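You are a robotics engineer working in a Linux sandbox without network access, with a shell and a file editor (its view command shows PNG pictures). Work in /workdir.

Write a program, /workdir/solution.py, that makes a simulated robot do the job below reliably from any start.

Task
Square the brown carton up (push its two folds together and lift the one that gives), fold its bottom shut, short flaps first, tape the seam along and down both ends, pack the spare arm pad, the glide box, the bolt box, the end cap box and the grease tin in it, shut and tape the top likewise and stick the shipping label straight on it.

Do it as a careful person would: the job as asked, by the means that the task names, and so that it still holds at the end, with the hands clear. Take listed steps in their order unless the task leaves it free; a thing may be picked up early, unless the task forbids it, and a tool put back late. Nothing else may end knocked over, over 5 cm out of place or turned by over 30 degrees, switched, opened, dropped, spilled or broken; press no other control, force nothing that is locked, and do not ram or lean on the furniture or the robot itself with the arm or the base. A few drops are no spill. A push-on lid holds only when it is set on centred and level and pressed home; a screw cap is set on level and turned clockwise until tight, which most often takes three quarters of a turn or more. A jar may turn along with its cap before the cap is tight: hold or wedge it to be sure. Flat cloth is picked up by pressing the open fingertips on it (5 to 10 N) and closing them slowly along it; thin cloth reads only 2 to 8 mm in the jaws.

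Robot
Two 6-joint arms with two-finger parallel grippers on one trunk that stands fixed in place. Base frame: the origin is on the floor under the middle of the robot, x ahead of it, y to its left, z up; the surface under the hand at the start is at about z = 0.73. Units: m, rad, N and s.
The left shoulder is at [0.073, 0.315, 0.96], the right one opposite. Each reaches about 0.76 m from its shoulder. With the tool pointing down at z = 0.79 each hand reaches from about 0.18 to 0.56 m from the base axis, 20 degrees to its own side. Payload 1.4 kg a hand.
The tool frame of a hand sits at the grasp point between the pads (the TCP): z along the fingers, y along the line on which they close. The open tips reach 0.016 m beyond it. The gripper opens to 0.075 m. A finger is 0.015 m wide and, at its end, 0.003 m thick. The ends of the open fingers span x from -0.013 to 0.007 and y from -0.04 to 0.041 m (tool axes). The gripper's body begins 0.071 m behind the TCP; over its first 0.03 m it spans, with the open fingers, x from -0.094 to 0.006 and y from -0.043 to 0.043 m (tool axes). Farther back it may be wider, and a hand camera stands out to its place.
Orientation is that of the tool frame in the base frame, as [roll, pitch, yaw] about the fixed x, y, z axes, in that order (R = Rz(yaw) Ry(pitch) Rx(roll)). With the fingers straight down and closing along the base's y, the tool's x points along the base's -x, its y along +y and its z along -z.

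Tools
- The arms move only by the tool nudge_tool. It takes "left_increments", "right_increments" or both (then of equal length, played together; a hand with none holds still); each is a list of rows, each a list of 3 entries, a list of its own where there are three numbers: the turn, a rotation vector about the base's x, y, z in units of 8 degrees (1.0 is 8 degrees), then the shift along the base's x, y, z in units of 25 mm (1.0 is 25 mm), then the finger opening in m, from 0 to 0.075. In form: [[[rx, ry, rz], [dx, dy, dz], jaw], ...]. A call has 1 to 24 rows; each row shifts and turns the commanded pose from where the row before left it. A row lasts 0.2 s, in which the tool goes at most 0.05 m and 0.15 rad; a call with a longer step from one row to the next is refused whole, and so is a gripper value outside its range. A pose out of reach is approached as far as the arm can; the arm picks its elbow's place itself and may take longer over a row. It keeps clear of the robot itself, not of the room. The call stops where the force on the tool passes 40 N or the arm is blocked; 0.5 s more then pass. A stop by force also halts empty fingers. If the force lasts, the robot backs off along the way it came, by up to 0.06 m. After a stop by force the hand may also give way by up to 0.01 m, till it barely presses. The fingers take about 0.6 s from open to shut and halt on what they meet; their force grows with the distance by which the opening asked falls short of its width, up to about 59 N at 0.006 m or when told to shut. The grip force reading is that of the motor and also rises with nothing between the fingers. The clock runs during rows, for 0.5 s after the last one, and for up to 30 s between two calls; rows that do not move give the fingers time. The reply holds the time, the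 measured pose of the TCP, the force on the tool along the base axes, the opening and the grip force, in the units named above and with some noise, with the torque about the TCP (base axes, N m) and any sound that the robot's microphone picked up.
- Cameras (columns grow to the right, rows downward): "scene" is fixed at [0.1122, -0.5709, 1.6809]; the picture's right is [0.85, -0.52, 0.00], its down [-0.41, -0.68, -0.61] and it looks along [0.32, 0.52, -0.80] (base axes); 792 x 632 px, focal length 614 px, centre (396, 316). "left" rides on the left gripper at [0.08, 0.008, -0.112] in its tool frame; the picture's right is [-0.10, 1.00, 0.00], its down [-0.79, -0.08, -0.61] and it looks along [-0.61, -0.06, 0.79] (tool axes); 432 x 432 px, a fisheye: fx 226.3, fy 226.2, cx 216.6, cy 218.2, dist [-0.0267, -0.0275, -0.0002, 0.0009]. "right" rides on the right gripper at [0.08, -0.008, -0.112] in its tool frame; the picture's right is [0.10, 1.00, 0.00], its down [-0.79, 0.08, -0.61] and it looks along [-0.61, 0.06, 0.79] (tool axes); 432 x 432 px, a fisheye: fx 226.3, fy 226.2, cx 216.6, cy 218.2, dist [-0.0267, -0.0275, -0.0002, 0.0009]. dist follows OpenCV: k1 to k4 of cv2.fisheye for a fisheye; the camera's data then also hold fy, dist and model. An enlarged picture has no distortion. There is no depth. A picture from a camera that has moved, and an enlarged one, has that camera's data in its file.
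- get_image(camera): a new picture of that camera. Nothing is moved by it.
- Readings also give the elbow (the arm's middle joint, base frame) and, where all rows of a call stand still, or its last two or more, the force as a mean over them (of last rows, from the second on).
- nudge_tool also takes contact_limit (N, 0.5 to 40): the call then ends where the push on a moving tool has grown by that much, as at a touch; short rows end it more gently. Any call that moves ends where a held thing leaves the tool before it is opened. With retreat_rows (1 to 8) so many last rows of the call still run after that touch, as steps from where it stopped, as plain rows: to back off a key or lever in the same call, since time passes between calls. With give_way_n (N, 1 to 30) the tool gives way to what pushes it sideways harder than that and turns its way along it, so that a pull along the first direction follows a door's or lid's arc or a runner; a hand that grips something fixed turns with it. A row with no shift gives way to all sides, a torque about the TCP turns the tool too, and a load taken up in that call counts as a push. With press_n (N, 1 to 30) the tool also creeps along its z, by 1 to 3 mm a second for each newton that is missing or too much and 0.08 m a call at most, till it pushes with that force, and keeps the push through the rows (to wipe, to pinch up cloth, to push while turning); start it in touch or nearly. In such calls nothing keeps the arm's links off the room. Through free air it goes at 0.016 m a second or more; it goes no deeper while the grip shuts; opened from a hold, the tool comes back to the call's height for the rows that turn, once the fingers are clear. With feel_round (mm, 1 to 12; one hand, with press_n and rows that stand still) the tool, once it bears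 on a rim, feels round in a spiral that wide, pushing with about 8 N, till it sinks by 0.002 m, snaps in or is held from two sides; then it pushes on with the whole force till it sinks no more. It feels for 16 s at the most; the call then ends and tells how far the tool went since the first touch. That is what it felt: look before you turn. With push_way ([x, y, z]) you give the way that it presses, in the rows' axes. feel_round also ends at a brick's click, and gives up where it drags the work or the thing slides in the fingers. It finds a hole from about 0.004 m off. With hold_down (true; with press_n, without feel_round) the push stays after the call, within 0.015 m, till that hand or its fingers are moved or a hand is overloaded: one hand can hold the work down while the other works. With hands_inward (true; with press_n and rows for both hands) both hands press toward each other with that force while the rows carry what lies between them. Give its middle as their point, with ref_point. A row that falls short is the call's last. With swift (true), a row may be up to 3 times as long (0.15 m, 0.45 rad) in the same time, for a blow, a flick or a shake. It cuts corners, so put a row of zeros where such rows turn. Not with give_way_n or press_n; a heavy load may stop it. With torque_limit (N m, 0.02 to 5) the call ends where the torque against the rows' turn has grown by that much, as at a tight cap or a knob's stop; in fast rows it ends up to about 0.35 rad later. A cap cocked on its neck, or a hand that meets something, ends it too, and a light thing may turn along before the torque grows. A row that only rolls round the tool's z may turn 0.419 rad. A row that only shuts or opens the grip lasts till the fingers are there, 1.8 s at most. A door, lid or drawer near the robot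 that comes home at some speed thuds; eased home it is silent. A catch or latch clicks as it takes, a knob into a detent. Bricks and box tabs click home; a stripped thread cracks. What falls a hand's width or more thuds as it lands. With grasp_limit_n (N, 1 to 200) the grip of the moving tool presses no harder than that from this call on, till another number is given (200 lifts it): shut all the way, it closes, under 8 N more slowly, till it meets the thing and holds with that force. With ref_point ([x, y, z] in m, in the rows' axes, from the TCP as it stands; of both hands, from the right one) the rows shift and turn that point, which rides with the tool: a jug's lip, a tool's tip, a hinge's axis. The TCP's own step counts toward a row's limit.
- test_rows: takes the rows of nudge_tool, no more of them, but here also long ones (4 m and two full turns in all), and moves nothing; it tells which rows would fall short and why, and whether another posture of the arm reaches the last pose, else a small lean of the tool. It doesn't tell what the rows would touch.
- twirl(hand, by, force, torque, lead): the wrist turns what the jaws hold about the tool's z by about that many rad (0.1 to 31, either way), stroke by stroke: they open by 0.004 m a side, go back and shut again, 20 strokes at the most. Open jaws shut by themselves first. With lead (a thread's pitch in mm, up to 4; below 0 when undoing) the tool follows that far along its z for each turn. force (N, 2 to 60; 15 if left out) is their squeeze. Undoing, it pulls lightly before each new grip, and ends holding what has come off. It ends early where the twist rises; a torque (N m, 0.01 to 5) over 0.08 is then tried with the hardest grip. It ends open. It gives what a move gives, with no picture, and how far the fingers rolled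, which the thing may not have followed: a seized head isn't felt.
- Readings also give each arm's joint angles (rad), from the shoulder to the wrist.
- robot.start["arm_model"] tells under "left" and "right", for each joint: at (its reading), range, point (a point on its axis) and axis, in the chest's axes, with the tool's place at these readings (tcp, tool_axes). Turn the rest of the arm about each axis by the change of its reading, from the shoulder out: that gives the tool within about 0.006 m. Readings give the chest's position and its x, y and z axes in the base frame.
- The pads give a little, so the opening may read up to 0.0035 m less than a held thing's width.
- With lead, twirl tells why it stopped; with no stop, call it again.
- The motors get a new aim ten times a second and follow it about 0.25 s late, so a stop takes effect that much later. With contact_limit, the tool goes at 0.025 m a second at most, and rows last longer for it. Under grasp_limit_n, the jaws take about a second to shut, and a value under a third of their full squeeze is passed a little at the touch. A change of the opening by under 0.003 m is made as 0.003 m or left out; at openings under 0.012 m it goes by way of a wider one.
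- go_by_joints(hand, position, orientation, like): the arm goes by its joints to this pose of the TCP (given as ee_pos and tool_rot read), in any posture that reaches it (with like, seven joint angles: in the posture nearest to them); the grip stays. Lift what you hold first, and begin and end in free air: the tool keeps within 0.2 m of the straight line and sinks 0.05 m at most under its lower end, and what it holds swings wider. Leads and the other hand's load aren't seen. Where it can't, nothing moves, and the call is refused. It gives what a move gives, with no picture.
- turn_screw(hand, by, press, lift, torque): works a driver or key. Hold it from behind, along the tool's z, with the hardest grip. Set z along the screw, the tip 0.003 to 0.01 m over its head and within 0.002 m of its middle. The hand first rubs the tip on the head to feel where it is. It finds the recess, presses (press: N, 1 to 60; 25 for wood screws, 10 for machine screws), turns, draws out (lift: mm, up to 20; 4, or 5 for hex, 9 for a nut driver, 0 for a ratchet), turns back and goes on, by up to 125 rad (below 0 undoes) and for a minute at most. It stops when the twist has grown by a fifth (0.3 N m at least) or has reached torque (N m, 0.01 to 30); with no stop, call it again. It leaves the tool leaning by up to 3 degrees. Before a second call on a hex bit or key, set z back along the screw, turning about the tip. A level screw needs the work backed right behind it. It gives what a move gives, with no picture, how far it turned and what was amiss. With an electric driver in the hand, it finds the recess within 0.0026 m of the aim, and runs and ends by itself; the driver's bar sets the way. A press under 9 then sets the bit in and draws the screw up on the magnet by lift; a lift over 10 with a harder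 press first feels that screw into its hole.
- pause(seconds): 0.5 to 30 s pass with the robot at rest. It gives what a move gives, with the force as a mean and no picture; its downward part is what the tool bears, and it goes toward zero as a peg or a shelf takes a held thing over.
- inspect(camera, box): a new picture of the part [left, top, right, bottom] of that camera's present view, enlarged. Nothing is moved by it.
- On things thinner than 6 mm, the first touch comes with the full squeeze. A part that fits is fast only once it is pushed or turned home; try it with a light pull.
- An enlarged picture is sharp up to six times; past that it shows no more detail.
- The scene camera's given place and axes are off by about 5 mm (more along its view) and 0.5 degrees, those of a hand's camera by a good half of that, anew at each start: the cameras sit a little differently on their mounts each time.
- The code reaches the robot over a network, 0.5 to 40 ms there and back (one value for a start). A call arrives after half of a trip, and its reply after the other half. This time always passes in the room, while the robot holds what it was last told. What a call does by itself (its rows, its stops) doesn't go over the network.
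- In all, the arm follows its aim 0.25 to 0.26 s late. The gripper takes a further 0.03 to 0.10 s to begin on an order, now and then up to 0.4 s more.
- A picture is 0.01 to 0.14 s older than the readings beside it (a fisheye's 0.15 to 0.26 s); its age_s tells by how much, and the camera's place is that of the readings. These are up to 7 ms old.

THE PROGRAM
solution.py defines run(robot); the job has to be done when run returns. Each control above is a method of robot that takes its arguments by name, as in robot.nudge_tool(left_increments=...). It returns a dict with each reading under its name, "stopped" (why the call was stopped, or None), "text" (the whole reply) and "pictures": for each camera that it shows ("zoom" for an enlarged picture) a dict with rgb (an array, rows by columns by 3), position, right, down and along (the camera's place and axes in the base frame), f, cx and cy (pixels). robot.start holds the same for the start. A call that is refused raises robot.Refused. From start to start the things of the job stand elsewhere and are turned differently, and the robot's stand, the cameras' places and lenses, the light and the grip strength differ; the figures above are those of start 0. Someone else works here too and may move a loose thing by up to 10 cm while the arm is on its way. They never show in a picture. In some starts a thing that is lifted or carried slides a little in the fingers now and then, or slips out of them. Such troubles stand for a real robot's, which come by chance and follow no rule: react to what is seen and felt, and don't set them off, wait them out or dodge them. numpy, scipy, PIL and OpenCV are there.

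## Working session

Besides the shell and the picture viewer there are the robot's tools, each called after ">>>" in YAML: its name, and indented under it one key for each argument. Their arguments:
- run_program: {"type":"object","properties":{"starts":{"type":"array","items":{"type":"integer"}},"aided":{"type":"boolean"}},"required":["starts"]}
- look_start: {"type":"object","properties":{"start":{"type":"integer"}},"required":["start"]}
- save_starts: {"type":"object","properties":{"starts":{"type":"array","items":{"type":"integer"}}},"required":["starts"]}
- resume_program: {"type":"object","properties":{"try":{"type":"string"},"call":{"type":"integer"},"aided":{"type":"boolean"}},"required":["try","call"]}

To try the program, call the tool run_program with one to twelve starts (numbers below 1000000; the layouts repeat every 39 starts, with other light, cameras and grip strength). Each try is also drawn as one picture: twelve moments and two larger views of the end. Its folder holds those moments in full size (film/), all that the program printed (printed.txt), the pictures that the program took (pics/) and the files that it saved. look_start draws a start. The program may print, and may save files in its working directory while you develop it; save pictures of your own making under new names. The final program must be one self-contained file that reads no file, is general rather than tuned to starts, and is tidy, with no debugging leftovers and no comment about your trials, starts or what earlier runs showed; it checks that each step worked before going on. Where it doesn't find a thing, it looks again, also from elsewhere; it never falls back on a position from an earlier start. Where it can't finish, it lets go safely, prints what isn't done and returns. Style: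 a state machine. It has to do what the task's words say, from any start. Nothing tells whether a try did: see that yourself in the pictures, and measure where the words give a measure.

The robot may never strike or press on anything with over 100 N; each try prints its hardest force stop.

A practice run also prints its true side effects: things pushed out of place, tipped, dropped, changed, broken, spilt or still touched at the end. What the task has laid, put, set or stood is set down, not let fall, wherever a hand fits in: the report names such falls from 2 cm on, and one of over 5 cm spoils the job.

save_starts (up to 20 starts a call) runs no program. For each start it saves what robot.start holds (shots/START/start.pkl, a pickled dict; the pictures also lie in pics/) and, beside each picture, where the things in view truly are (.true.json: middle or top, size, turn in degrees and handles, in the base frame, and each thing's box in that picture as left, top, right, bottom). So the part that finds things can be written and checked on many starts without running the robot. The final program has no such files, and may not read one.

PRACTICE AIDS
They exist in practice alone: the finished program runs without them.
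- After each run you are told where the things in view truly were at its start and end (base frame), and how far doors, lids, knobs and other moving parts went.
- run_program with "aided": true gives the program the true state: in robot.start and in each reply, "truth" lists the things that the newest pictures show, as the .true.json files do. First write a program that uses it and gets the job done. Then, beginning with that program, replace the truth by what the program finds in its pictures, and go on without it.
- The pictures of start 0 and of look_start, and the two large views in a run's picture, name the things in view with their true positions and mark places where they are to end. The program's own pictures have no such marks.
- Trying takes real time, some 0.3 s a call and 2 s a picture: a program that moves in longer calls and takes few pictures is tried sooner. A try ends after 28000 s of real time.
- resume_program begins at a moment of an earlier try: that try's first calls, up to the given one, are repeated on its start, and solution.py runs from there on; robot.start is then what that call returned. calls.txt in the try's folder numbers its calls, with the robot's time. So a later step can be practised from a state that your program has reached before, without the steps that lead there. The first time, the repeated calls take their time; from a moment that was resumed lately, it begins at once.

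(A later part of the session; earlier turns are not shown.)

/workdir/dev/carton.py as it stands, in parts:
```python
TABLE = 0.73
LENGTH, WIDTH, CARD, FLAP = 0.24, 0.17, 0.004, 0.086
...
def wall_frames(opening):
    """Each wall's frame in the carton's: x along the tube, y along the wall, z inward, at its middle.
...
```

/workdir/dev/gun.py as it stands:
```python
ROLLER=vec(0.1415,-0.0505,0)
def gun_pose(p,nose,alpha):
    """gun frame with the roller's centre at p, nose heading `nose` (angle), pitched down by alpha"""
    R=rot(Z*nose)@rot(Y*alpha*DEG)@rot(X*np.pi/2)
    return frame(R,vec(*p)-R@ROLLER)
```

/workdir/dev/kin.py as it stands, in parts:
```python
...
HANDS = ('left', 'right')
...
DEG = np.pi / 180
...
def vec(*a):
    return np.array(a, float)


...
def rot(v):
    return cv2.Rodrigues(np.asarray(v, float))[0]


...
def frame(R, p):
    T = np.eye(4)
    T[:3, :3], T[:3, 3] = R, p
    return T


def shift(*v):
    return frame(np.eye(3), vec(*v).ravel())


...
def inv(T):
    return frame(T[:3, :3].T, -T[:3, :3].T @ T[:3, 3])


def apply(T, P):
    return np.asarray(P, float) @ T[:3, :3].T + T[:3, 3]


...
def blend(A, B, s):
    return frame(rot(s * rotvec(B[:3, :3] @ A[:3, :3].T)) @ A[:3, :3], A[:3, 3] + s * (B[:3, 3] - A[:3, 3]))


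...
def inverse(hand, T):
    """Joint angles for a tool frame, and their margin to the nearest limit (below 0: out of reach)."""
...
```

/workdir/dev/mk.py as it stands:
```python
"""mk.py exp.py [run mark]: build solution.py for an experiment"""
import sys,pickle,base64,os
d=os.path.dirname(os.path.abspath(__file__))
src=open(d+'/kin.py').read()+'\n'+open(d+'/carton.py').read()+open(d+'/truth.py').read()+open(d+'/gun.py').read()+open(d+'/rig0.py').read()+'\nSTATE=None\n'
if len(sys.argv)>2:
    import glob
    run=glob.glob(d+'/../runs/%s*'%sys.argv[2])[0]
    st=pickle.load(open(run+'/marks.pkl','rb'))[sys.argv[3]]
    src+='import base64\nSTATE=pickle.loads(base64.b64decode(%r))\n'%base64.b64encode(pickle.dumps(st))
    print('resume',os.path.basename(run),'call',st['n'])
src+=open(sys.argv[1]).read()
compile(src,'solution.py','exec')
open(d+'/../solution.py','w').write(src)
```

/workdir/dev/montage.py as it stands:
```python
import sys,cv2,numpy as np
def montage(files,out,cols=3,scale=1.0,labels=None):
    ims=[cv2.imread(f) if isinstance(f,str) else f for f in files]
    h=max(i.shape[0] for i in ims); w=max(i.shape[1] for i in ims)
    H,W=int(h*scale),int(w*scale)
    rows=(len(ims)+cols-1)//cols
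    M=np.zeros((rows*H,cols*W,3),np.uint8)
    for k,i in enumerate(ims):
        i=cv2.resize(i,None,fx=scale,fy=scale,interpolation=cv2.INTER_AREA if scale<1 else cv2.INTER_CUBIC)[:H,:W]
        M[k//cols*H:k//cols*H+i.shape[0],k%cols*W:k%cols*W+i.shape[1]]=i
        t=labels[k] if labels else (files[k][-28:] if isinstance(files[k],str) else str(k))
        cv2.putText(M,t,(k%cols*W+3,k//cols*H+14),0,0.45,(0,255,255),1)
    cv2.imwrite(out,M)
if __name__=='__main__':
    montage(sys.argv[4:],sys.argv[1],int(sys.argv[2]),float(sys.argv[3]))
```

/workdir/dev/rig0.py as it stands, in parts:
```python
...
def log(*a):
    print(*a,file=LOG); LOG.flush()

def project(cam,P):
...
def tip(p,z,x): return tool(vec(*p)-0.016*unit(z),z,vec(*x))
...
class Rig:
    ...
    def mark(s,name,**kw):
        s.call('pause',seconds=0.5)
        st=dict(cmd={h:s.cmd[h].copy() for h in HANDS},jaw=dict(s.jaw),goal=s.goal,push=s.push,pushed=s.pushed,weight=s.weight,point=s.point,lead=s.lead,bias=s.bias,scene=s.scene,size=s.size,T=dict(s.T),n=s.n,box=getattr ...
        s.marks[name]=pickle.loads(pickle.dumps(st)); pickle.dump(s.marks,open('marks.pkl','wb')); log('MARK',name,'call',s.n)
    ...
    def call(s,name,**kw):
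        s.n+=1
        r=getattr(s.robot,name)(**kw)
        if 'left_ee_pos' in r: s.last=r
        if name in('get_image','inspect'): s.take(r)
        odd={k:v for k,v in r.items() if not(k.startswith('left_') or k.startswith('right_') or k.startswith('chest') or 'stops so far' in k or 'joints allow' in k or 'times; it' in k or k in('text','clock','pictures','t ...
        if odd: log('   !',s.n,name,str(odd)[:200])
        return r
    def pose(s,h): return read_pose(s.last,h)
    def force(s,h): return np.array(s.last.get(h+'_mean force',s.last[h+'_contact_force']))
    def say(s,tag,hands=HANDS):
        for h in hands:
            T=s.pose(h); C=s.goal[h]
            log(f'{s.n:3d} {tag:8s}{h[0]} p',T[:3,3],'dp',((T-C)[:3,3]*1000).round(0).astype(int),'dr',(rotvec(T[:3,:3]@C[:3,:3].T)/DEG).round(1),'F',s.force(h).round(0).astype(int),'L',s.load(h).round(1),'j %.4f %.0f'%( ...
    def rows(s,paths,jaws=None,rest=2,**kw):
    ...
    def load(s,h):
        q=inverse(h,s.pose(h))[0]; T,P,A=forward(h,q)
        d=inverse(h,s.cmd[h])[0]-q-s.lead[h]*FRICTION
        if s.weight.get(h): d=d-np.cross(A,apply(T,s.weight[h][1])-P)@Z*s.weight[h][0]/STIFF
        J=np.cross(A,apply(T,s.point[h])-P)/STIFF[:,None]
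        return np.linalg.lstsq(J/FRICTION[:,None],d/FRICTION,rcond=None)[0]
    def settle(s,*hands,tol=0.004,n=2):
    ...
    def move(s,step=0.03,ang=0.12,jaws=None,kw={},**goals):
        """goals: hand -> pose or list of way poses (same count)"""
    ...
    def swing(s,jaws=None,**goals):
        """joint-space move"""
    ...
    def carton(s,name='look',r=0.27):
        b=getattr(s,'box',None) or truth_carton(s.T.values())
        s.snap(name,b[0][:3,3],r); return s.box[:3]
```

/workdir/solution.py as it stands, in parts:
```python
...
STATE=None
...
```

```bash
cd /workdir; for r in 018 019 020 021; do echo $r; ls runs/$r*/s*.png | xargs -n1 basename | tr '\n' ' '; echo; done; cat dev/e8.py; cat runs/020*/log.txt | cut -c1-200 | head -50
```

```text
018
s01_left.png s01_zleft.png s02_right.png s02_zright.png s03_r.png s04_rn.png 
019
s01_look.png s02_look.png s03_look.png s04_look.png s05_look.png s06_look.png s07_look.png s08_look.png s09_look.png s10_look.png s11_look.png s12_look.png s13_look.png s14_look.png s15_look.png s16_look.png s17_look.png s18_look.png s19_look.png s20_look.png s21_look.png s22_look.png s23_look.png s24_look.png 
020
s01_look.png s02_look.png s03_look.png s04_look.png s05_look.png s06_look.png s07_look.png s08_look.png s09_look.png s10_look.png s11_look.png s12_look.png s13_look.png s14_look.png 
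021
s01_look.png s02_zleft.png s03_zright.png s04_look.png s05_look.png s06_zright.png s07_look.png s08_zleft.png s09_zright.png s10_look.png s11_look.png s12_zright.png s13_look.png s14_zleft.png s15_zright.png s16_look.png s17_look.png s18_zright.png 
STOP='stand'
def level(K):
    a=K[:3,0]; return frame(rot(Z*np.arctan2(a[1],a[0])),[*K[:2,3],TABLE])
def floor_frame(K,th):
    return level(K@wall_frames(th)['front']@np.diag([1.,1,1,1]))
def poke(C,y,z,side,tilt,fw=15,x=0):
    return C@tip([x,y,z],[np.tan(fw*DEG),-side*np.tan(tilt*DEG),-1],[-1,0,0])

def run(robot):
    g=Rig(robot,STATE)
    P=lambda h:apply(g.pose(h),0.016*Z)
    def gap(): return np.linalg.norm(P('left')-P('right'))
    def zoom(h):
        p=g.call('get_image',camera=h)['pictures'][h]; u=project(p,P(h))[0]; g.k+=1
        r=g.call('inspect',camera=h,box=[int(u[0]-36),int(u[1]-46),int(u[0]+36),int(u[1]+26)]); cv2.imwrite('s%02d_z%s.png'%(g.k,h),r['pictures']['zoom']['rgb'][:,:,::-1])
    first=1
    for lt,up,rt in ((40,0.006,40),(40,0.004,40),(40,0.008,40)):
        K,th,_=g.carton(); C=floor_frame(K,th); Q=lambda *a,**k:poke(C,*a,fw=0,x=-0.03,**k); b=C[:3,1]
        if first: g.swing(left=Q(0.135,0.12,1,30),right=Q(-0.31,0.14,-1,20),jaws=dict(left=0,right=0)); first=0
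        g.move(left=Q(0.135,0.02,1,lt),right=Q(-0.31,0.02,-1,rt))
        g.move(left=Q(0.135,-0.003,1,lt),right=Q(-0.31,-0.003,-1,rt),step=0.01)
        z0={h:P(h)[2]-TABLE for h in HANDS}; g.say('touch')
        rz=z0['right']+up; g.move(right=Q(-0.31,rz,-1,rt)); g.settle('right',tol=0.002,n=3)
        y=-0.29; g.move(right=Q(y,rz,-1,rt),step=0.005)
        log('trial',lt,up,rt,'touch',z0,'up',round(1000*(P('right')[2]-TABLE-z0['right']),1))
        dn=-4*Z; g.push['left']=dn-3*b; g.push['right']=b*4
        g.move(left=g.goal['left'],right=[Q(-0.28,rz+0.004,-1,rt)],step=0.003); g0=gap(); g.say('touch'); zoom('left'); zoom('right')
        for f in (8,12,16,20,25):
            g.push['left']=dn-f*b; g.push['right']=b*f
            g.move(left=g.goal['left'],right=Q(-0.28,rz+0.03,-1,rt),step=0.008); K,t,_=g.carton(); log('   F',f,g.load('right').round(1),'open %.1f'%(t/DEG),'gap %.1f'%(1000*(gap()-g0)),'tilt %.1f'%(K[2,1]/DEG))
            if t>4*DEG or gap()-g0<-0.025: break
        zoom('right')
        g.push['left']=dn-2*b; g.push['right']=b*2
        g.move(left=g.goal['left'],right=Q(-0.285,rz,-1,rt),step=0.01)
        g.push['left']=0*Z; g.push['right']=0*Z
        g.move(left=Q(0.14,0.004,1,lt),right=Q(-0.31,0.004,-1,rt),step=0.005); g.bias['right']*=0
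     s01_look K [ 0.44  -0.06   0.737] a[1. 0. 0.] b[-0.  1.  0.] open 2 bot:0/0/0/? top:0/0/0/?
trial 20 0.002 15 tips 1.5 3.8
     s02_look K [ 0.438 -0.033  0.743] a[ 1.   -0.03 -0.01] b[ 0.03  1.   -0.03] open 2 bot:0/0/0/? top:0/0/0/?
   F 8 [0.6 4.1 5. ] open 2.0 gap -1.5
     s03_look K [ 0.438 -0.033  0.744] a[ 1.   -0.03 -0.01] b[ 0.03  1.   -0.03] open 2 bot:0/0/0/? top:0/0/0/?
   F 14 [0.7 9.7 4.6] open 2.0 gap -5.1
     s04_look K [ 0.437 -0.033  0.744] a[ 1.   -0.04 -0.01] b[ 0.04  1.   -0.03] open 2 bot:0/0/0/? top:0/0/0/?
   F 20 [ 0.8 15.5  4.3] open 2.0 gap -8.4
     s05_look K [ 0.437 -0.033  0.745] a[ 1.   -0.04 -0.01] b[ 0.04  1.   -0.03] open 2 bot:0/0/0/? top:0/0/0/?
   F 26 [ 0.7 21.   4.4] open 2.0 gap -12.0
     s06_look K [ 0.436 -0.034  0.737] a[ 1.   -0.04  0.  ] b[0.04 1.   0.  ] open 2 bot:-0/0/0/? top:0/0/0/?
trial 35 0.005 40 tips 3.6 9.3
     s07_look K [ 0.432 -0.022  0.744] a[ 1.   -0.08 -0.  ] b[ 0.08  1.   -0.04] open 2 bot:0/0/0/? top:0/0/0/?
   F 8 [0.7 1.6 2.6] open 2.0 gap -2.4
     s08_look K [ 0.431 -0.022  0.745] a[ 1.   -0.08 -0.01] b[ 0.08  1.   -0.04] open 2 bot:0/0/0/? top:0/0/0/?
   F 14 [1.4 7.6 2.2] open 2.0 gap -5.2
     s09_look K [ 0.432 -0.023  0.737] a[ 1.   -0.08  0.  ] b[0.08 1.   0.  ] open 2 bot:0/0/0/? top:0/0/0/?
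trial 35 0.008 40 tips 3.5 13.2
     s10_look K [ 0.431 -0.007  0.748] a[ 0.99 -0.11 -0.01] b[ 0.11  0.99 -0.05] open 2 bot:0/0/0/? top:0/0/0/?
   F 8 [0.1 0.8 0.9] open 2.1 gap -11.9
     s11_look K [ 0.43  -0.006  0.749] a[ 0.99 -0.11 -0.01] b[ 0.11  0.99 -0.06] open 2 bot:0/0/0/? top:0/0/0/?
   F 14 [0.8 6.6 1. ] open 2.1 gap -14.4
     s12_look K [ 0.432 -0.008  0.737] a[ 1.  -0.1  0. ] b[0.1 1.  0. ] open 2 bot:0/0/0/? top:0/0/0/?
trial 35 0.011 40 tips 4.5 8.6
     s13_look K [ 0.431 -0.01   0.751] a[ 0.99 -0.12 -0.01] b[ 0.12  0.99 -0.07] open 2 bot:0/0/0/? top:0/0/0/?
   F 8 [0.9 5.6 0.7] open 2.0 gap -7.8
     s14_look K [ 0.43  -0.01   0.752] a[ 0.99 -0.13 -0.01] b[ 0.12  0.99 -0.07] open 2 bot:0/0/0/? top:0/0/0/?
   F 14 [ 1.6 11.1  0.7] open 2.0 gap -11.0
```

```bash
cd /workdir; python3 dev/montage.py view/m.png 2 1.0 runs/018*/s01_left.png runs/018*/s01_zleft.png runs/018*/s02_right.png runs/018*/s02_zright.png
```

```text
(no output)
```

View /workdir/view/m.png

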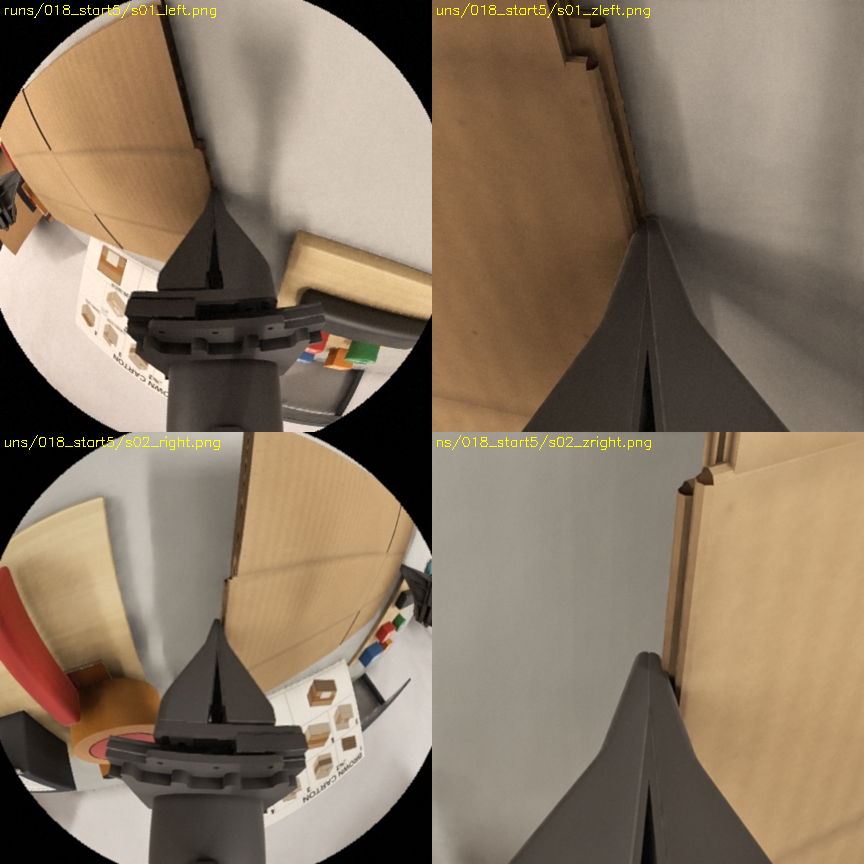

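```bash
cd /workdir; python3 - <<'E'
import cv2,numpy as np
a=cv2.imread([f for f in __import__('glob').glob('runs/018*/s02_zright.png')][0]); b=cv2.imread(__import__('glob').glob('runs/018*/s01_zleft.png')[0])
A=cv2.resize(a[0:110,220:330],None,fx=5,fy=5,interpolation=cv2.INTER_CUBIC); B=cv2.resize(b[0:110,100:210],None,fx=5,fy=5,interpolation=cv2.INTER_CUBIC)
m=np.hstack([A,B]); m=(255*(m/255.)**0.6).astype(np.uint8); cv2.imwrite('view/m.png',m)
E
```

```text
(no output)
```

View /workdir/view/m.png

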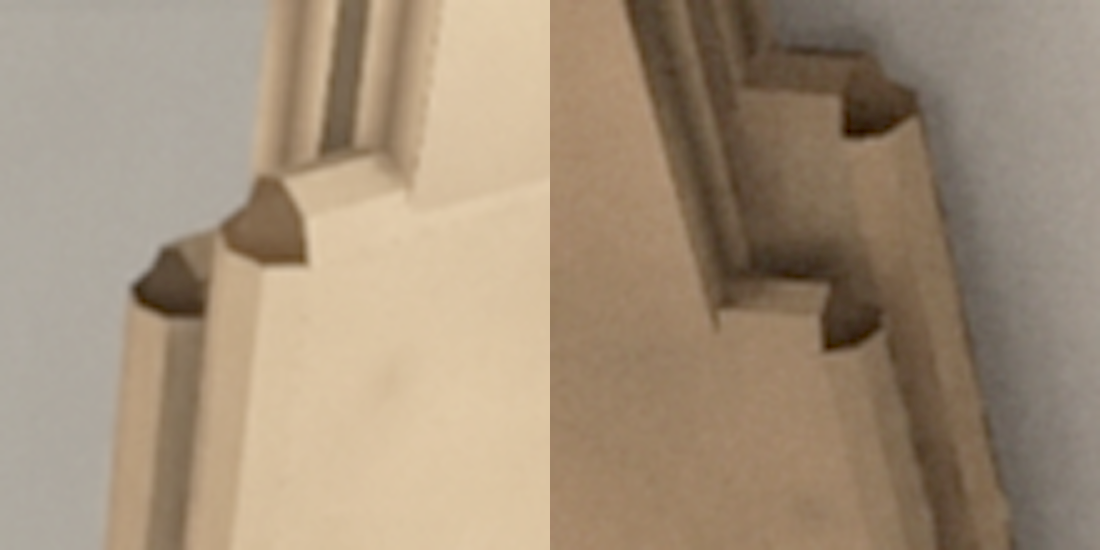

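```bash
cd /workdir; cat > dev/e9.py <<'E'
def level(K):
    a=K[:3,0]; return frame(rot(Z*np.arctan2(a[1],a[0])),[*K[:2,3],TABLE])
def floor_frame(K,th):
    return level(K@wall_frames(th)['front']@np.diag([1.,1,1,1]))
def poke(C,y,z,side,tilt,fw=15,x=0):
    return C@tip([x,y,z],[np.tan(fw*DEG),-side*np.tan(tilt*DEG),-1],[-1,0,0])

def run(robot):
    g=Rig(robot,STATE)
    P=lambda h:apply(g.pose(h),0.016*Z)
    def gap(): return np.linalg.norm(P('left')-P('right'))
    def zoom(h):
        p=g.call('get_image',camera=h)['pictures'][h]; u=project(p,P(h))[0]; g.k+=1
        r=g.call('inspect',camera=h,box=[int(u[0]-36),int(u[1]-46),int(u[0]+36),int(u[1]+26)]); cv2.imwrite('s%02d_z%s.png'%(g.k,h),r['pictures']['zoom']['rgb'][:,:,::-1])
    first=1
    for lt,rt,up in ((35,8,0.002),(35,35,0.008),(45,8,0.002)):
        K,th,_=g.carton(); C=floor_frame(K,th); Q=lambda *a,**k:poke(C,*a,fw=5,x=-0.01,**k); b=C[:3,1]
        if first: g.swing(left=Q(0.135,0.12,1,30),right=Q(-0.31,0.14,-1,10),jaws=dict(left=0,right=0)); first=0
        g.move(left=Q(0.134,0.02,1,lt),right=Q(-0.31,0.02,-1,rt))
        g.move(left=Q(0.134,-0.004,1,lt),right=Q(-0.31,-0.004,-1,rt),step=0.01)
        z0={h:P(h)[2]-TABLE for h in HANDS}; g.say('touch')
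        rz=z0['right']+up; g.move(right=Q(-0.31,rz,-1,rt)); g.settle('right',tol=0.002,n=3)
        dn=-3*Z; g.push['left']=dn
        g.move(left=g.goal['left'],right=Q(-0.278,rz,-1,rt),step=0.005)
        y={h:apply(inv(C),P(h))[1] for h in HANDS}; g0=gap()
        log('trial',lt,up,rt,'touch',z0,'up',round(1000*(P('right')[2]-TABLE-z0['right']),1),y); zoom('left'); zoom('right')
        for f,lift in ((6,0.005),(6,0.025),(10,0.028),(15,0.03),(20,0.03),(25,0.03),(30,0.03)):
            g.push['left']=dn-f*b; g.push['right']=b*f
            g.move(left=Q(y['left']-0.00028*f,z0['left']-0.003,1,lt),right=Q(y['right']+0.00028*f,rz+lift,-1,rt),step=0.006); K,t,_=g.carton(); log('   F',f,g.load('left').round(1),g.load('right').round(1),'open %.1f'%(t/DEG),'gap %.1f'%(1000*(gap()-g0)),'tilt %.1f'%(K[2,1]/DEG),'z %.1f %.1f'%tuple(1000*(P(h)[2]-TABLE-z0[h]) for h in HANDS))
            if t>5*DEG or gap()-g0<-0.03: break
        zoom('left'); zoom('right')
        g.push['left']=dn-2*b; g.push['right']=b*2
        g.move(left=g.goal['left'],right=Q(y['right'],rz+0.01,-1,rt),step=0.005)
        g.push['left']=0*Z; g.push['right']=0*Z
        g.move(left=Q(0.14,0.004,1,lt),right=Q(-0.31,0.006,-1,rt),step=0.005); g.bias['right']*=0
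E
python3 dev/mk.py dev/e9.py
```

```text
(no output)
```

>>> run_program:
  starts: [4]
  aided: true

```text
start 4: the program ran to its end; ended at 53 s after 69 calls; force stops 0; side effects: grease tin is still touched; picture: runs/022_start4/film.png
truly, at the start (base frame, m): spare arm pad middle [0.591, 0.296, 0.754], turned -94.0 degrees; brown carton inside top [0.408, 0.04, 0.818], turned -106.0 degrees; glide box middle [0.384, 0.35, 0.761], turned -94.0 degrees; bolt box middle [0.479, 0.349, 0.757], turned -94.0 degrees; end cap box middle [0.377, 0.256, 0.759], turned -4.0 degrees; grease tin middle [0.483, 0.253, 0.757], turned -94.0 degrees; shipping label middle [0.543, -0.512, 0.817], turned -85.0 degrees; brown carton back bottom flap middle [0.314, -0.11, 0.742], turned to 0.0 degrees (shut 90.0, open 0.0); brown carton right bottom flap middle [0.308, -0.145, 0.735], turned to -0.0 degrees (shut 90.0, open 0.0); brown carton front bottom flap middle [0.361, 0.053, 0.732], turned to 0.0 degrees (shut 90.0, open 0.0); brown carton left bottom flap middle [0.375, 0.086, 0.739], turned to 0.0 degrees (shut 90.0, open 0.0); brown carton back wall middle [0.404, -0.136, 0.742], turned to 178.0 degrees (shut 90.0, open 0.0); brown carton right wall middle [0.394, -0.17, 0.735], turned to 2.0 degrees (shut 90.0, open 0.0); order board middle [0.496, 0.302, 0.736], turned -94.0 degrees; brown carton left wall middle [0.461, 0.061, 0.739], turned to 2.0 degrees (shut 90.0, open 0.0); brown carton back top flap middle [0.494, -0.162, 0.742], turned to 0.0 degrees (shut 90.0, open 0.0)
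truly, at the end (base frame, m): brown carton middle [0.457, 0.053, 0.732], turned -104.0 degrees; spare arm pad middle [0.591, 0.296, 0.754], turned -94.0 degrees; brown carton inside top [0.414, 0.064, 0.818], turned -104.0 degrees; glide box middle [0.384, 0.35, 0.761], turned -94.0 degrees; bolt box middle [0.479, 0.349, 0.757], turned -94.0 degrees; end cap box middle [0.377, 0.256, 0.759], turned -4.0 degrees; grease tin middle [0.477, 0.241, 0.757], turned -94.0 degrees; shipping label middle [0.543, -0.512, 0.817], turned -85.0 degrees; brown carton left wall middle [0.466, 0.087, 0.739], turned to 2.0 degrees (shut 90.0, open 0.0); brown carton left bottom flap middle [0.378, 0.109, 0.739], turned to -0.0 degrees (shut 90.0, open 0.0); brown carton left top flap middle [0.553, 0.065, 0.739], turned to 0.0 degrees (shut 90.0, open 0.0); brown carton right wall middle [0.407, -0.146, 0.735], turned to 2.0 degrees (shut 90.0, open 0.0); order board middle [0.496, 0.302, 0.736], turned -94.0 degrees; brown carton front bottom flap middle [0.366, 0.076, 0.732], turned to 0.0 degrees (shut 90.0, open 0.0); brown carton right bottom flap middle [0.32, -0.124, 0.735], turned to -0.0 degrees (shut 90.0, open 0.0); brown carton front top flap middle [0.548, 0.03, 0.732], turned to 0.0 degrees (shut 90.0, open 0.0)
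truly, parts that move: brown carton back bottom flap turns from 90 (shut) to 0 (open) degrees: 0 at the start, 0 to 0 on the way, -0 at the end; brown carton right bottom flap turns from 90 (shut) to 0 (open) degrees: -0 at the start, -0 to -0 on the way, -0 at the end; brown carton front bottom flap turns from 90 (shut) to 0 (open) degrees: 0 at the start, 0 to 0 on the way, 0 at the end; brown carton left bottom flap turns from 90 (shut) to 0 (open) degrees: 0 at the start, 0 to 0 on the way, -0 at the end; brown carton back wall turns from 90 (shut) to 0 (open) degrees: 178 at the start, 168.3 to 178 on the way, 178 at the end; brown carton right wall turns from 90 (shut) to 0 (open) degrees: 2 at the start, 2 to 11.7 on the way, 2 at the end; brown carton left wall turns from 90 (shut) to 0 (open) degrees: 2 at the start, 2 to 11.7 on the way, 2 at the end; brown carton back top flap turns from 90 (shut) to 0 (open) degrees: 0 at the start, 0 to 0 on the way, 0 at the end
```

```bash
cd /workdir; dev/v 4 0.7 's*_z*.png' | grep -v '_look K'
```

```text
/workdir/runs/022_start4
  4 touch   l p [0.48  0.165 0.742] dp [-1 -3  3] dr [-0.3 -0.2 -0.2] F [ 0 -1  3] L [0.  0.7 0.4] j 0.0000 42
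  4 touch   r p [ 0.347 -0.27   0.744] dp [-6 -1  2] dr [-0.1  1.2  0. ] F [-1 -2  8] L [ 0.9  0.4 -2.2] j 0.0000 43
trial 35 0.002 8 touch {'left': np.float64(-0.0014277598474696784), 'right': np.float64(-0.002225029858129335)} up 4.1 {'left': np.float64(0.13117256273069305), 'right': np.float64(-0.28160186921622055)}
   F 6 [-1.7 -5.2 -3.6] [1.3 5.7 3.1] open 2.0 gap -7.0 tilt -0.3 z 0.6 5.8
   F 6 [-1.7 -5.2 -3.6] [1.  5.7 3.1] open 2.0 gap -7.0 tilt -2.9 z 0.6 25.3
   F 10 [-2.7 -9.  -3.8] [2.1 9.8 1.6] open 2.0 gap -10.2 tilt -3.6 z 1.2 30.5
   F 15 [ -4.2 -13.7  -3.7] [ 3.7 14.9  0.3] open 2.0 gap -13.8 tilt -4.0 z 2.0 33.0
   F 20 [ -5.8 -18.3  -3.6] [ 5.  19.5  0.3] open 11.7 gap -18.6 tilt 0.0 z 2.6 33.6
 32 touch   l p [0.484 0.173 0.743] dp [ 1 -4  4] dr [-1.1 -0.5 -0. ] F [-7 -1  3] L [-0.4  0.7 -0.5] j 0.0000 43
 32 touch   r p [ 0.348 -0.265  0.74 ] dp [-8  2  1] dr [ 1.   1.5 -0.1] F [-2  0  5] L [ 1.3  1.1 -2.4] j 0.0000 42
trial 35 0.008 35 touch {'left': np.float64(0.0002918369628672757), 'right': np.float64(-0.002620735351365422)} up 6.6 {'left': np.float64(0.1312506225464806), 'right': np.float64(-0.2811302725413801)}
   F 6 [-0.4  1.2  1. ] [0.6 2.3 0.7] open 2.0 gap -40.6 tilt 0.0 z 1.5 19.5
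 52 touch   l p [0.472 0.165 0.751] dp [ 0 -2 14] dr [-0.7 -0.1  0.1] F [-12  -1   7] L [ 0.4  0.  -1.4] j 0.0000 42
 52 touch   r p [ 0.357 -0.277  0.744] dp [-5 -1  2] dr [-0.3  1.2  0.2] F [-1 -2  9] L [ 0.9  0.5 -1.9] j 0.0000 43
trial 45 0.002 8 touch {'left': np.float64(0.009637965204421173), 'right': np.float64(-0.002030236334503499)} up 4.4 {'left': np.float64(0.131718185293543), 'right': np.float64(-0.2805844705989248)}
   F 6 [-0.1 -0.8 -2. ] [0.8 1.7 1.3] open 2.0 gap -44.4 tilt 0.0 z 5.2 13.3
```

```bash
cd /workdir
python3 - <<'E'
s=open('/workdir/dev/e9.py').read()
s=s.replace("for lt,rt,up in ((35,8,0.002),(35,35,0.008),(45,8,0.002)):","for lt,rt,w in ((30,20,0.013),(30,8,0),(30,12,0.024)):")
a=s.index("        if first:"); b=s.index("        dn=-3*Z")
s=s[:a]+'''        R=lambda y,z,t=rt:Q(y,z,-1,t)@shift(0,w/2,0)
        if first: g.swing(left=Q(0.135,0.12,1,30),right=Q(-0.31,0.14,-1,10),jaws=dict(left=0,right=w)); first=0
        y0=-0.295 if w else -0.305
        g.move(left=Q(0.132,0.03,1,lt),right=R(y0,0.03),jaws=dict(right=w)); g.settle(*HANDS)
        g.move(left=Q(0.132,-0.004,1,lt),right=R(y0,0.005 if w else -0.004),step=0.008)
        P=lambda h:apply(g.pose(h),[0,-w/2*(h=='right'),0.016])
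        z0={h:P(h)[2]-TABLE for h in HANDS}; g.say('touch')
        rz=z0['right']+(-0.001 if w else 0.002); up=0
'''+s[b:]
s=s.replace("right=Q(-0.278,rz,-1,rt)","right=R(-0.272,rz)").replace("right=Q(y['right']+0.00028*f,rz+lift,-1,rt)","right=R(y['right']+0.00028*f,rz+lift)").replace("right=Q(y['right'],rz+0.01,-1,rt)","right=R(y['right'],rz+0.01)").replace("right=Q(-0.31,0.006,-1,rt)","right=R(-0.305,0.02)")
s=s.replace("((6,0.005),(6,0.025),(10,0.028),(15,0.03),(20,0.03),(25,0.03),(30,0.03))","((5,0.002),(5,0.025),(8,0.025),(11,0.025),(14,0.025),(17,0.025),(20,0.025),(25,0.025),(30,0.025))")
s=s.replace("    def gap(): return np.linalg.norm(P('left')-P('right'))","    gap=lambda: np.linalg.norm(P('left')-P('right'))").replace("'touch',z0,'up',round(1000*(P('right')[2]-TABLE-z0['right']),1),y); zoom('left'); zoom('right')","w,'touch',np.array(list(z0.values())),np.array(list(y.values()))); zoom('right')").replace("        zoom('left'); zoom('right')\n","        zoom('right')\n")
open('/workdir/dev/e10.py','w').write(s)
E
python3 dev/mk.py dev/e10.py
```

```text
(no output)
```

>>> run_program:
  starts: [5]
  aided: true

```text
start 5: the program ran to its end; ended at 58 s after 67 calls; force stops 0; side effects: none; picture: runs/023_start5/film.png
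truly, at the start (base frame, m): brown carton middle [0.44, 0.025, 0.732], turned -90.0 degrees; spare arm pad middle [0.52, 0.318, 0.754], turned 90.0 degrees; brown carton inside top [0.395, 0.025, 0.818], turned -90.0 degrees; glide box middle [0.73, 0.278, 0.761], turned 90.0 degrees; bolt box middle [0.635, 0.273, 0.757], turned 90.0 degrees; end cap box middle [0.73, 0.373, 0.759], turned 180.0 degrees; grease tin middle [0.625, 0.368, 0.757], turned 90.0 degrees; shipping label middle [0.535, -0.515, 0.817], turned -90.0 degrees; brown carton back bottom flap middle [0.346, -0.145, 0.742], turned to 0.0 degrees (shut 90.0, open 0.0); brown carton front bottom flap middle [0.346, 0.025, 0.732], turned to 0.0 degrees (shut 90.0, open 0.0); brown carton back wall middle [0.44, -0.145, 0.742], turned to 178.0 degrees (shut 90.0, open 0.0); brown carton left bottom flap middle [0.35, 0.06, 0.739], turned to 0.0 degrees (shut 90.0, open 0.0); brown carton left wall middle [0.44, 0.06, 0.739], turned to 2.0 degrees (shut 90.0, open 0.0); brown carton back top flap middle [0.534, -0.145, 0.742], turned to 0.0 degrees (shut 90.0, open 0.0); brown carton front top flap middle [0.534, 0.025, 0.732], turned to 0.0 degrees (shut 90.0, open 0.0); brown carton left top flap middle [0.53, 0.06, 0.739], turned to 0.0 degrees (shut 90.0, open 0.0)
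truly, at the end (base frame, m): brown carton middle [0.445, 0.056, 0.732], turned -92.0 degrees; spare arm pad middle [0.52, 0.318, 0.754], turned 90.0 degrees; brown carton inside top [0.4, 0.057, 0.818], turned -92.0 degrees; glide box middle [0.73, 0.278, 0.761], turned 90.0 degrees; bolt box middle [0.635, 0.273, 0.757], turned 90.0 degrees; end cap box middle [0.73, 0.373, 0.759], turned 180.0 degrees; grease tin middle [0.625, 0.368, 0.757], turned 90.0 degrees; shipping label middle [0.535, -0.515, 0.817], turned -90.0 degrees; brown carton left wall middle [0.446, 0.091, 0.739], turned to 2.0 degrees (shut 90.0, open 0.0); brown carton right wall middle [0.439, -0.149, 0.735], turned to 2.0 degrees (shut 90.0, open 0.0); brown carton left bottom flap middle [0.356, 0.093, 0.739], turned to 0.0 degrees (shut 90.0, open 0.0); brown carton right bottom flap middle [0.349, -0.147, 0.735], turned to -0.0 degrees (shut 90.0, open 0.0); brown carton back wall middle [0.44, -0.114, 0.742], turned to 178.0 degrees (shut 90.0, open 0.0); brown carton left top flap middle [0.536, 0.088, 0.739], turned to 0.1 degrees (shut 90.0, open 0.0); brown carton front bottom flap middle [0.351, 0.058, 0.732], turned to 0.0 degrees (shut 90.0, open 0.0); red tape gun middle [0.513, -0.36, 0.771], turned 0.0 degrees
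truly, parts that move: brown carton back bottom flap turns from 90 (shut) to 0 (open) degrees: 0 at the start, 0 to 0.1 on the way, 0.1 at the end; brown carton front bottom flap turns from 90 (shut) to 0 (open) degrees: 0 at the start, 0 to 0 on the way, 0 at the end; brown carton back wall turns from 90 (shut) to 0 (open) degrees: 178 at the start, 169.1 to 178 on the way, 178 at the end; brown carton left bottom flap turns from 90 (shut) to 0 (open) degrees: 0 at the start, 0 to 0 on the way, 0 at the end; brown carton left wall turns from 90 (shut) to 0 (open) degrees: 2 at the start, 2 to 10.9 on the way, 2 at the end; brown carton back top flap turns from 90 (shut) to 0 (open) degrees: 0 at the start, 0 to 0.1 on the way, 0.1 at the end; brown carton front top flap turns from 90 (shut) to 0 (open) degrees: 0 at the start, 0 to 0 on the way, 0 at the end; brown carton left top flap turns from 90 (shut) to 0 (open) degrees: 0 at the start, 0 to 0.1 on the way, 0.1 at the end
```

```bash
cd /workdir; dev/v 3 0.7 's*_z*.png' | grep -v '_look K'
```

```text
/workdir/runs/023_start5
  6 touch   l p [0.429 0.164 0.746] dp [ 0 -1  6] dr [-0.2 -0.2  0.1] F [1 2 7] L [ 0.7 -0.3 -1.2] j 0.0000 40
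  6 touch   r p [ 0.427 -0.269  0.754] dp [-1  0  2] dr [-0.3 -0.   0.3] F [0 1 4] L [ 0.2 -0.1  0.6] j 0.0133 0
trial 30 0 20 0.013 touch [0.002 0.007] [ 0.131 -0.276]
   F 5 [ 0.4 -5.9 -4.9] [0.2 4.7 0.8] open 2.0 gap -3.0 tilt 1.9 z 0.8 0.3
   F 5 [ 0.4 -5.9 -4.9] [0.2 4.2 2.8] open 2.0 gap -2.9 tilt -0.3 z 0.8 17.1
   F 8 [ 0.5 -9.  -5.1] [0.3 7.3 2.1] open 2.0 gap -5.3 tilt -0.4 z 0.9 18.4
   F 11 [  0.6 -12.1  -5.4] [ 0.4 10.4  1.5] open 2.0 gap -7.5 tilt -0.5 z 1.4 19.0
   F 14 [  0.6 -15.3  -5.8] [ 0.5 13.3  1.5] open 7.3 gap -9.9 tilt 1.7 z 1.6 19.4
 28 touch   l p [0.431 0.178 0.746] dp [-1  2  6] dr [ 0.1 -0.4  0.1] F [1 0 6] L [ 0.2 -0.7 -0.9] j 0.0000 39
 28 touch   r p [ 0.43  -0.271  0.75 ] dp [3 0 8] dr [ 0.3 -1.1 -0.4] F [0 1 3] L [-0.  -0.2  0. ] j 0.0000 36
trial 30 0 8 0 touch [0.002 0.004] [ 0.134 -0.279]
   F 5 [-0.  -4.  -1.9] [0.2 4.5 3.5] open 2.0 gap -4.4 tilt -0.1 z 0.5 5.4
   F 5 [-0.  -4.1 -2. ] [-0.2  4.2  4.3] open 2.0 gap -4.6 tilt -3.3 z 0.6 27.5
   F 8 [-0.  -7.1 -2.1] [0.1 7.3 3.1] open 2.0 gap -6.8 tilt -3.4 z 1.0 29.1
   F 11 [  0.  -10.5  -2.6] [ 0.2 10.1  2.9] open 2.0 gap -8.9 tilt -3.5 z 1.0 29.4
   F 14 [  0.  -13.5  -2.9] [ 0.2 13.1  2.6] open 2.0 gap -11.5 tilt -3.6 z 1.5 29.7
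   F 17 [ -0.1 -16.6  -3.1] [ 0.4 15.8  2.1] open 10.9 gap -15.0 tilt 0.0 z 1.7 30.7
 52 touch   l p [0.434 0.187 0.746] dp [-1  0  6] dr [-0.4  0.1  0.1] F [-1  0  5] L [ 0.4 -0.7 -1.6] j 0.0000 40
 52 touch   r p [ 0.428 -0.238  0.759] dp [2 1 6] dr [ 0.  -0.8 -0. ] F [0 0 3] L [ 0.1 -0.3  0.4] j 0.0239 0
trial 30 0 12 0.024 touch [0.002 0.011] [ 0.132 -0.277]
   F 5 [-0.  -5.1 -4. ] [-0.1  4.8  1.6] open 2.0 gap -4.2 tilt -0.3 z 0.6 4.5
   F 5 [-0.  -5.1 -4. ] [-0.1  4.2  3.5] open 2.0 gap -4.6 tilt -2.8 z 0.6 23.0
   F 8 [-0.  -8.3 -4.2] [-0.   7.3  2.6] open 2.0 gap -6.6 tilt -3.1 z 0.9 24.2
   F 11 [ -0.  -11.2  -4.2] [ 0.2 10.2  2.3] open 6.4 gap -9.6 tilt -1.3 z 1.2 24.7
```

```bash
cd /workdir
cat > dev/job1.py <<'E'
STOP='stand'
def level(K):
    a=K[:3,0]; return frame(rot(Z*np.arctan2(a[1],a[0])),[*K[:2,3],TABLE])
def floor_frame(K,th):
    return level(K@wall_frames(th)['front'])
def poke(C,y,z,side,tilt,fw=15,x=0):
    return C@tip([x,y,z],[np.tan(fw*DEG),-side*np.tan(tilt*DEG),-1],[-1,0,0])
def least(hand,make,options,margin=0.12):
    m=[inverse(hand,make(o))[1] for o in options]
    return next((o for o,v in zip(options,m) if v>margin),options[int(np.argmax(m))])
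def corner(a): return vec(-0.12-WIDTH*np.cos(a*DEG)-CARD*np.sin(a*DEG),0.008+WIDTH*np.sin(a*DEG))
def s_open(g):
    K,th,_=g.carton(); C=floor_frame(K,th); b=C[:3,1]; home=C.copy()
    P=lambda h:apply(inv(C)@g.pose(h),0.016*Z)
    fl=least('left',lambda f:poke(C,0.134,0,1,30,f),range(3,40,3)); fr=least('right',lambda f:poke(C,-0.3,0,-1,8,f),range(6,50,3),0.25); log('fw',fl,fr)
    L=lambda y,z,C=C,f=fl:poke(C,y,z,1,30,f); R=lambda y,z,t=8,C=C,f=fr:poke(C,y,z,-1,t,f)
    g.swing(left=L(0.133,0.12),right=R(-0.303,0.14),jaws=dict(left=0,right=0))
    g.move(left=L(0.133,0.025),right=R(-0.303,0.025)); g.settle(*HANDS)
    g.move(left=L(0.133,-0.006),right=R(-0.303,-0.006),step=0.008); g.say('touch')
    zl,zr=P('left')[2],P('right')[2]+0.002
    g.push['left']=-3*Z
    g.move(left=L(0.133,zl-0.002),right=R(-0.275,zr),step=0.005); yl,yr=P('left')[1],P('right')[1]; log('clamp',yl,yr,yl-yr)
    def press(f,a,C=C,fl=fl,fr=fr):
        g.push['left']=-3*Z-f*C[:3,1]; g.push['right']=f*C[:3,1]
        y,z=corner(a)-corner(2)+[yr+0.00028*f,zr]
        return dict(left=L(yl-0.00028*f,zl-0.002,C,fl),right=R(y,z,np.interp(a,[30,80],[8,45]),C,fr))
    def note(tag):
        K,t,_=g.carton(tag); log('   ',tag,g.load('left').round(1),g.load('right').round(1),'open %.1f'%(t/DEG),'gap %.1f'%(1000*(np.linalg.norm(P('left')-P('right'))-yl+yr)),'tilt %.1f'%(K[2,1]/DEG))
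    for f,a in ((6,3),(8,11),(16,11),(24,12),(24,16),(12,22),(5,35),(4,50)):
        g.move(step=0.008,**press(f,a)); note('f%d'%f)
    C1=shift(0.52,np.clip(0,home[1,3]-0.13,home[1,3]-0.04),TABLE); off=yl-0.124
    C1=C1@shift(0,-off,0)
    way=[press(4,50,blend(C,C1,u),fl+u*(18-fl),fr+u*(20-fr)) for u in np.linspace(0,1,11)[1:]]
    g.move(step=0.015,**{h:[w[h] for w in way] for h in HANDS}); note('moved')
    way=[press(2,a,C1,18,20) for a in range(55,91,5)]
    g.move(step=0.015,**{h:[w[h] for w in way] for h in HANDS}); note('upright')
    C1=C1@shift(0,off,0); g.C1=C1; g.zr=zr
    def vee(a,dz=0,w=None):
        c=corner(a); a*=DEG; t=np.arctan2(0.016*np.sin(a),0.022-0.016*np.cos(a))/DEG
        return poke(C1,c[0]+0.011+0.008*np.cos(a),c[1]-0.008*np.sin(a)+dz,-1,t,20)
    T=g.goal['right']; ws=np.linspace(0.012,0.04,5)
    g.rows(dict(right=[T@shift(0,w/2,0) for w in ws]),dict(right=ws)); note('ajar')
    g.push['right']=-3*Z+1.5*Y
    g.move(right=vee(92),jaws=dict(right=0.03),step=0.006); note('vee'); g.say('vee')
    g.push['left']=0*Z
    g.move(left=[poke(C1,0.17,0.05,1,30,18),poke(C1,0.25,0.22,1,30,25)]); note('left off')
    g.rows(dict(right=[vee(a) for a in range(96,113,4)])); note('112')
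    g.push['right']=-1*Z
    g.rows(dict(right=[vee(a) for a in range(116,138,3)])); note('over'); g.say('over',['right'])
    g.push['right']=0*Z
    g.rows(dict(right=[vee(a,0.006) for a in range(132,88,-6)]+[vee(85,0.03),vee(75,0.08)])); note('free')
    return 'stand'
def run(robot):
    g=Rig(robot,STATE); st=getattr(g,'stage','open')
    while st:
        st=globals()['s_'+st](g)
        if st==STOP: g.mark(st); break
        if st: g.mark(st)
E
python3 dev/mk.py dev/job1.py
```

```text
(no output)
```

>>> run_program:
  starts: [5]
  aided: true

```text
start 5: the program ran to its end; ended at 44 s after 40 calls; force stops 0; side effects: none; picture: runs/024_start5/film.png
truly, at the start (base frame, m): brown carton middle [0.44, 0.025, 0.732], turned -90.0 degrees; spare arm pad middle [0.52, 0.318, 0.754], turned 90.0 degrees; brown carton inside top [0.395, 0.025, 0.818], turned -90.0 degrees; glide box middle [0.73, 0.278, 0.761], turned 90.0 degrees; bolt box middle [0.635, 0.273, 0.757], turned 90.0 degrees; end cap box middle [0.73, 0.373, 0.759], turned 180.0 degrees; grease tin middle [0.625, 0.368, 0.757], turned 90.0 degrees; shipping label middle [0.535, -0.515, 0.817], turned -90.0 degrees; brown carton back bottom flap middle [0.346, -0.145, 0.742], turned to 0.0 degrees (shut 90.0, open 0.0); brown carton front bottom flap middle [0.346, 0.025, 0.732], turned to 0.0 degrees (shut 90.0, open 0.0); brown carton back wall middle [0.44, -0.145, 0.742], turned to 178.0 degrees (shut 90.0, open 0.0); brown carton left bottom flap middle [0.35, 0.06, 0.739], turned to 0.0 degrees (shut 90.0, open 0.0); brown carton left wall middle [0.44, 0.06, 0.739], turned to 2.0 degrees (shut 90.0, open 0.0); brown carton back top flap middle [0.534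, -0.145, 0.742], turned to 0.0 degrees (shut 90.0, open 0.0); brown carton front top flap middle [0.534, 0.025, 0.732], turned to 0.0 degrees (shut 90.0, open 0.0); brown carton left top flap middle [0.53, 0.06, 0.739], turned to 0.0 degrees (shut 90.0, open 0.0)
truly, at the end (base frame, m): brown carton middle [0.486, 0.091, 0.732], turned -89.0 degrees; spare arm pad middle [0.52, 0.318, 0.754], turned 90.0 degrees; brown carton inside top [0.441, 0.09, 0.818], turned -89.0 degrees; glide box middle [0.73, 0.278, 0.761], turned 90.0 degrees; bolt box middle [0.635, 0.273, 0.757], turned 90.0 degrees; end cap box middle [0.73, 0.373, 0.759], turned 180.0 degrees; grease tin middle [0.625, 0.368, 0.757], turned 90.0 degrees; shipping label middle [0.535, -0.515, 0.817], turned -90.0 degrees; brown carton right wall middle [0.49, -0.114, 0.741], turned to 6.2 degrees (shut 90.0, open 0.0); brown carton back wall middle [0.49, -0.078, 0.754], turned to 173.8 degrees (shut 90.0, open 0.0); brown carton back top flap middle [0.583, -0.076, 0.754], turned to 0.0 degrees (shut 90.0, open 0.0); brown carton left wall middle [0.485, 0.126, 0.745], turned to 6.2 degrees (shut 90.0, open 0.0); brown carton left top flap middle [0.575, 0.128, 0.744], turned to 0.5 degrees (shut 90.0, open 0.0); order board middle [0.615, 0.318, 0.736], turned 90.0 degrees; brown carton right bottom flap middle [0.4, -0.116, 0.741], turned to -0.2 degrees (shut 90.0, open 0.0); brown carton back bottom flap middle [0.396, -0.08, 0.754], turned to 0.0 degrees (shut 90.0, open 0.0)
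truly, parts that move: brown carton back bottom flap turns from 90 (shut) to 0 (open) degrees: 0 at the start, 0 to 0 on the way, 0 at the end; brown carton front bottom flap turns from 90 (shut) to 0 (open) degrees: 0 at the start, 0 to 0 on the way, -0 at the end; brown carton back wall turns from 90 (shut) to 0 (open) degrees: 178 at the start, 125.4 to 178 on the way, 173.8 at the end; brown carton left bottom flap turns from 90 (shut) to 0 (open) degrees: 0 at the start, 0 to 0 on the way, 0 at the end; brown carton left wall turns from 90 (shut) to 0 (open) degrees: 2 at the start, 2 to 54.6 on the way, 6.2 at the end; brown carton back top flap turns from 90 (shut) to 0 (open) degrees: 0 at the start, 0 to 0 on the way, 0 at the end; brown carton front top flap turns from 90 (shut) to 0 (open) degrees: 0 at the start, 0 to 0.1 on the way, 0.1 at the end; brown carton left top flap turns from 90 (shut) to 0 (open) degrees: 0 at the start, 0 to 1.3 on the way, 0.5 at the end
```

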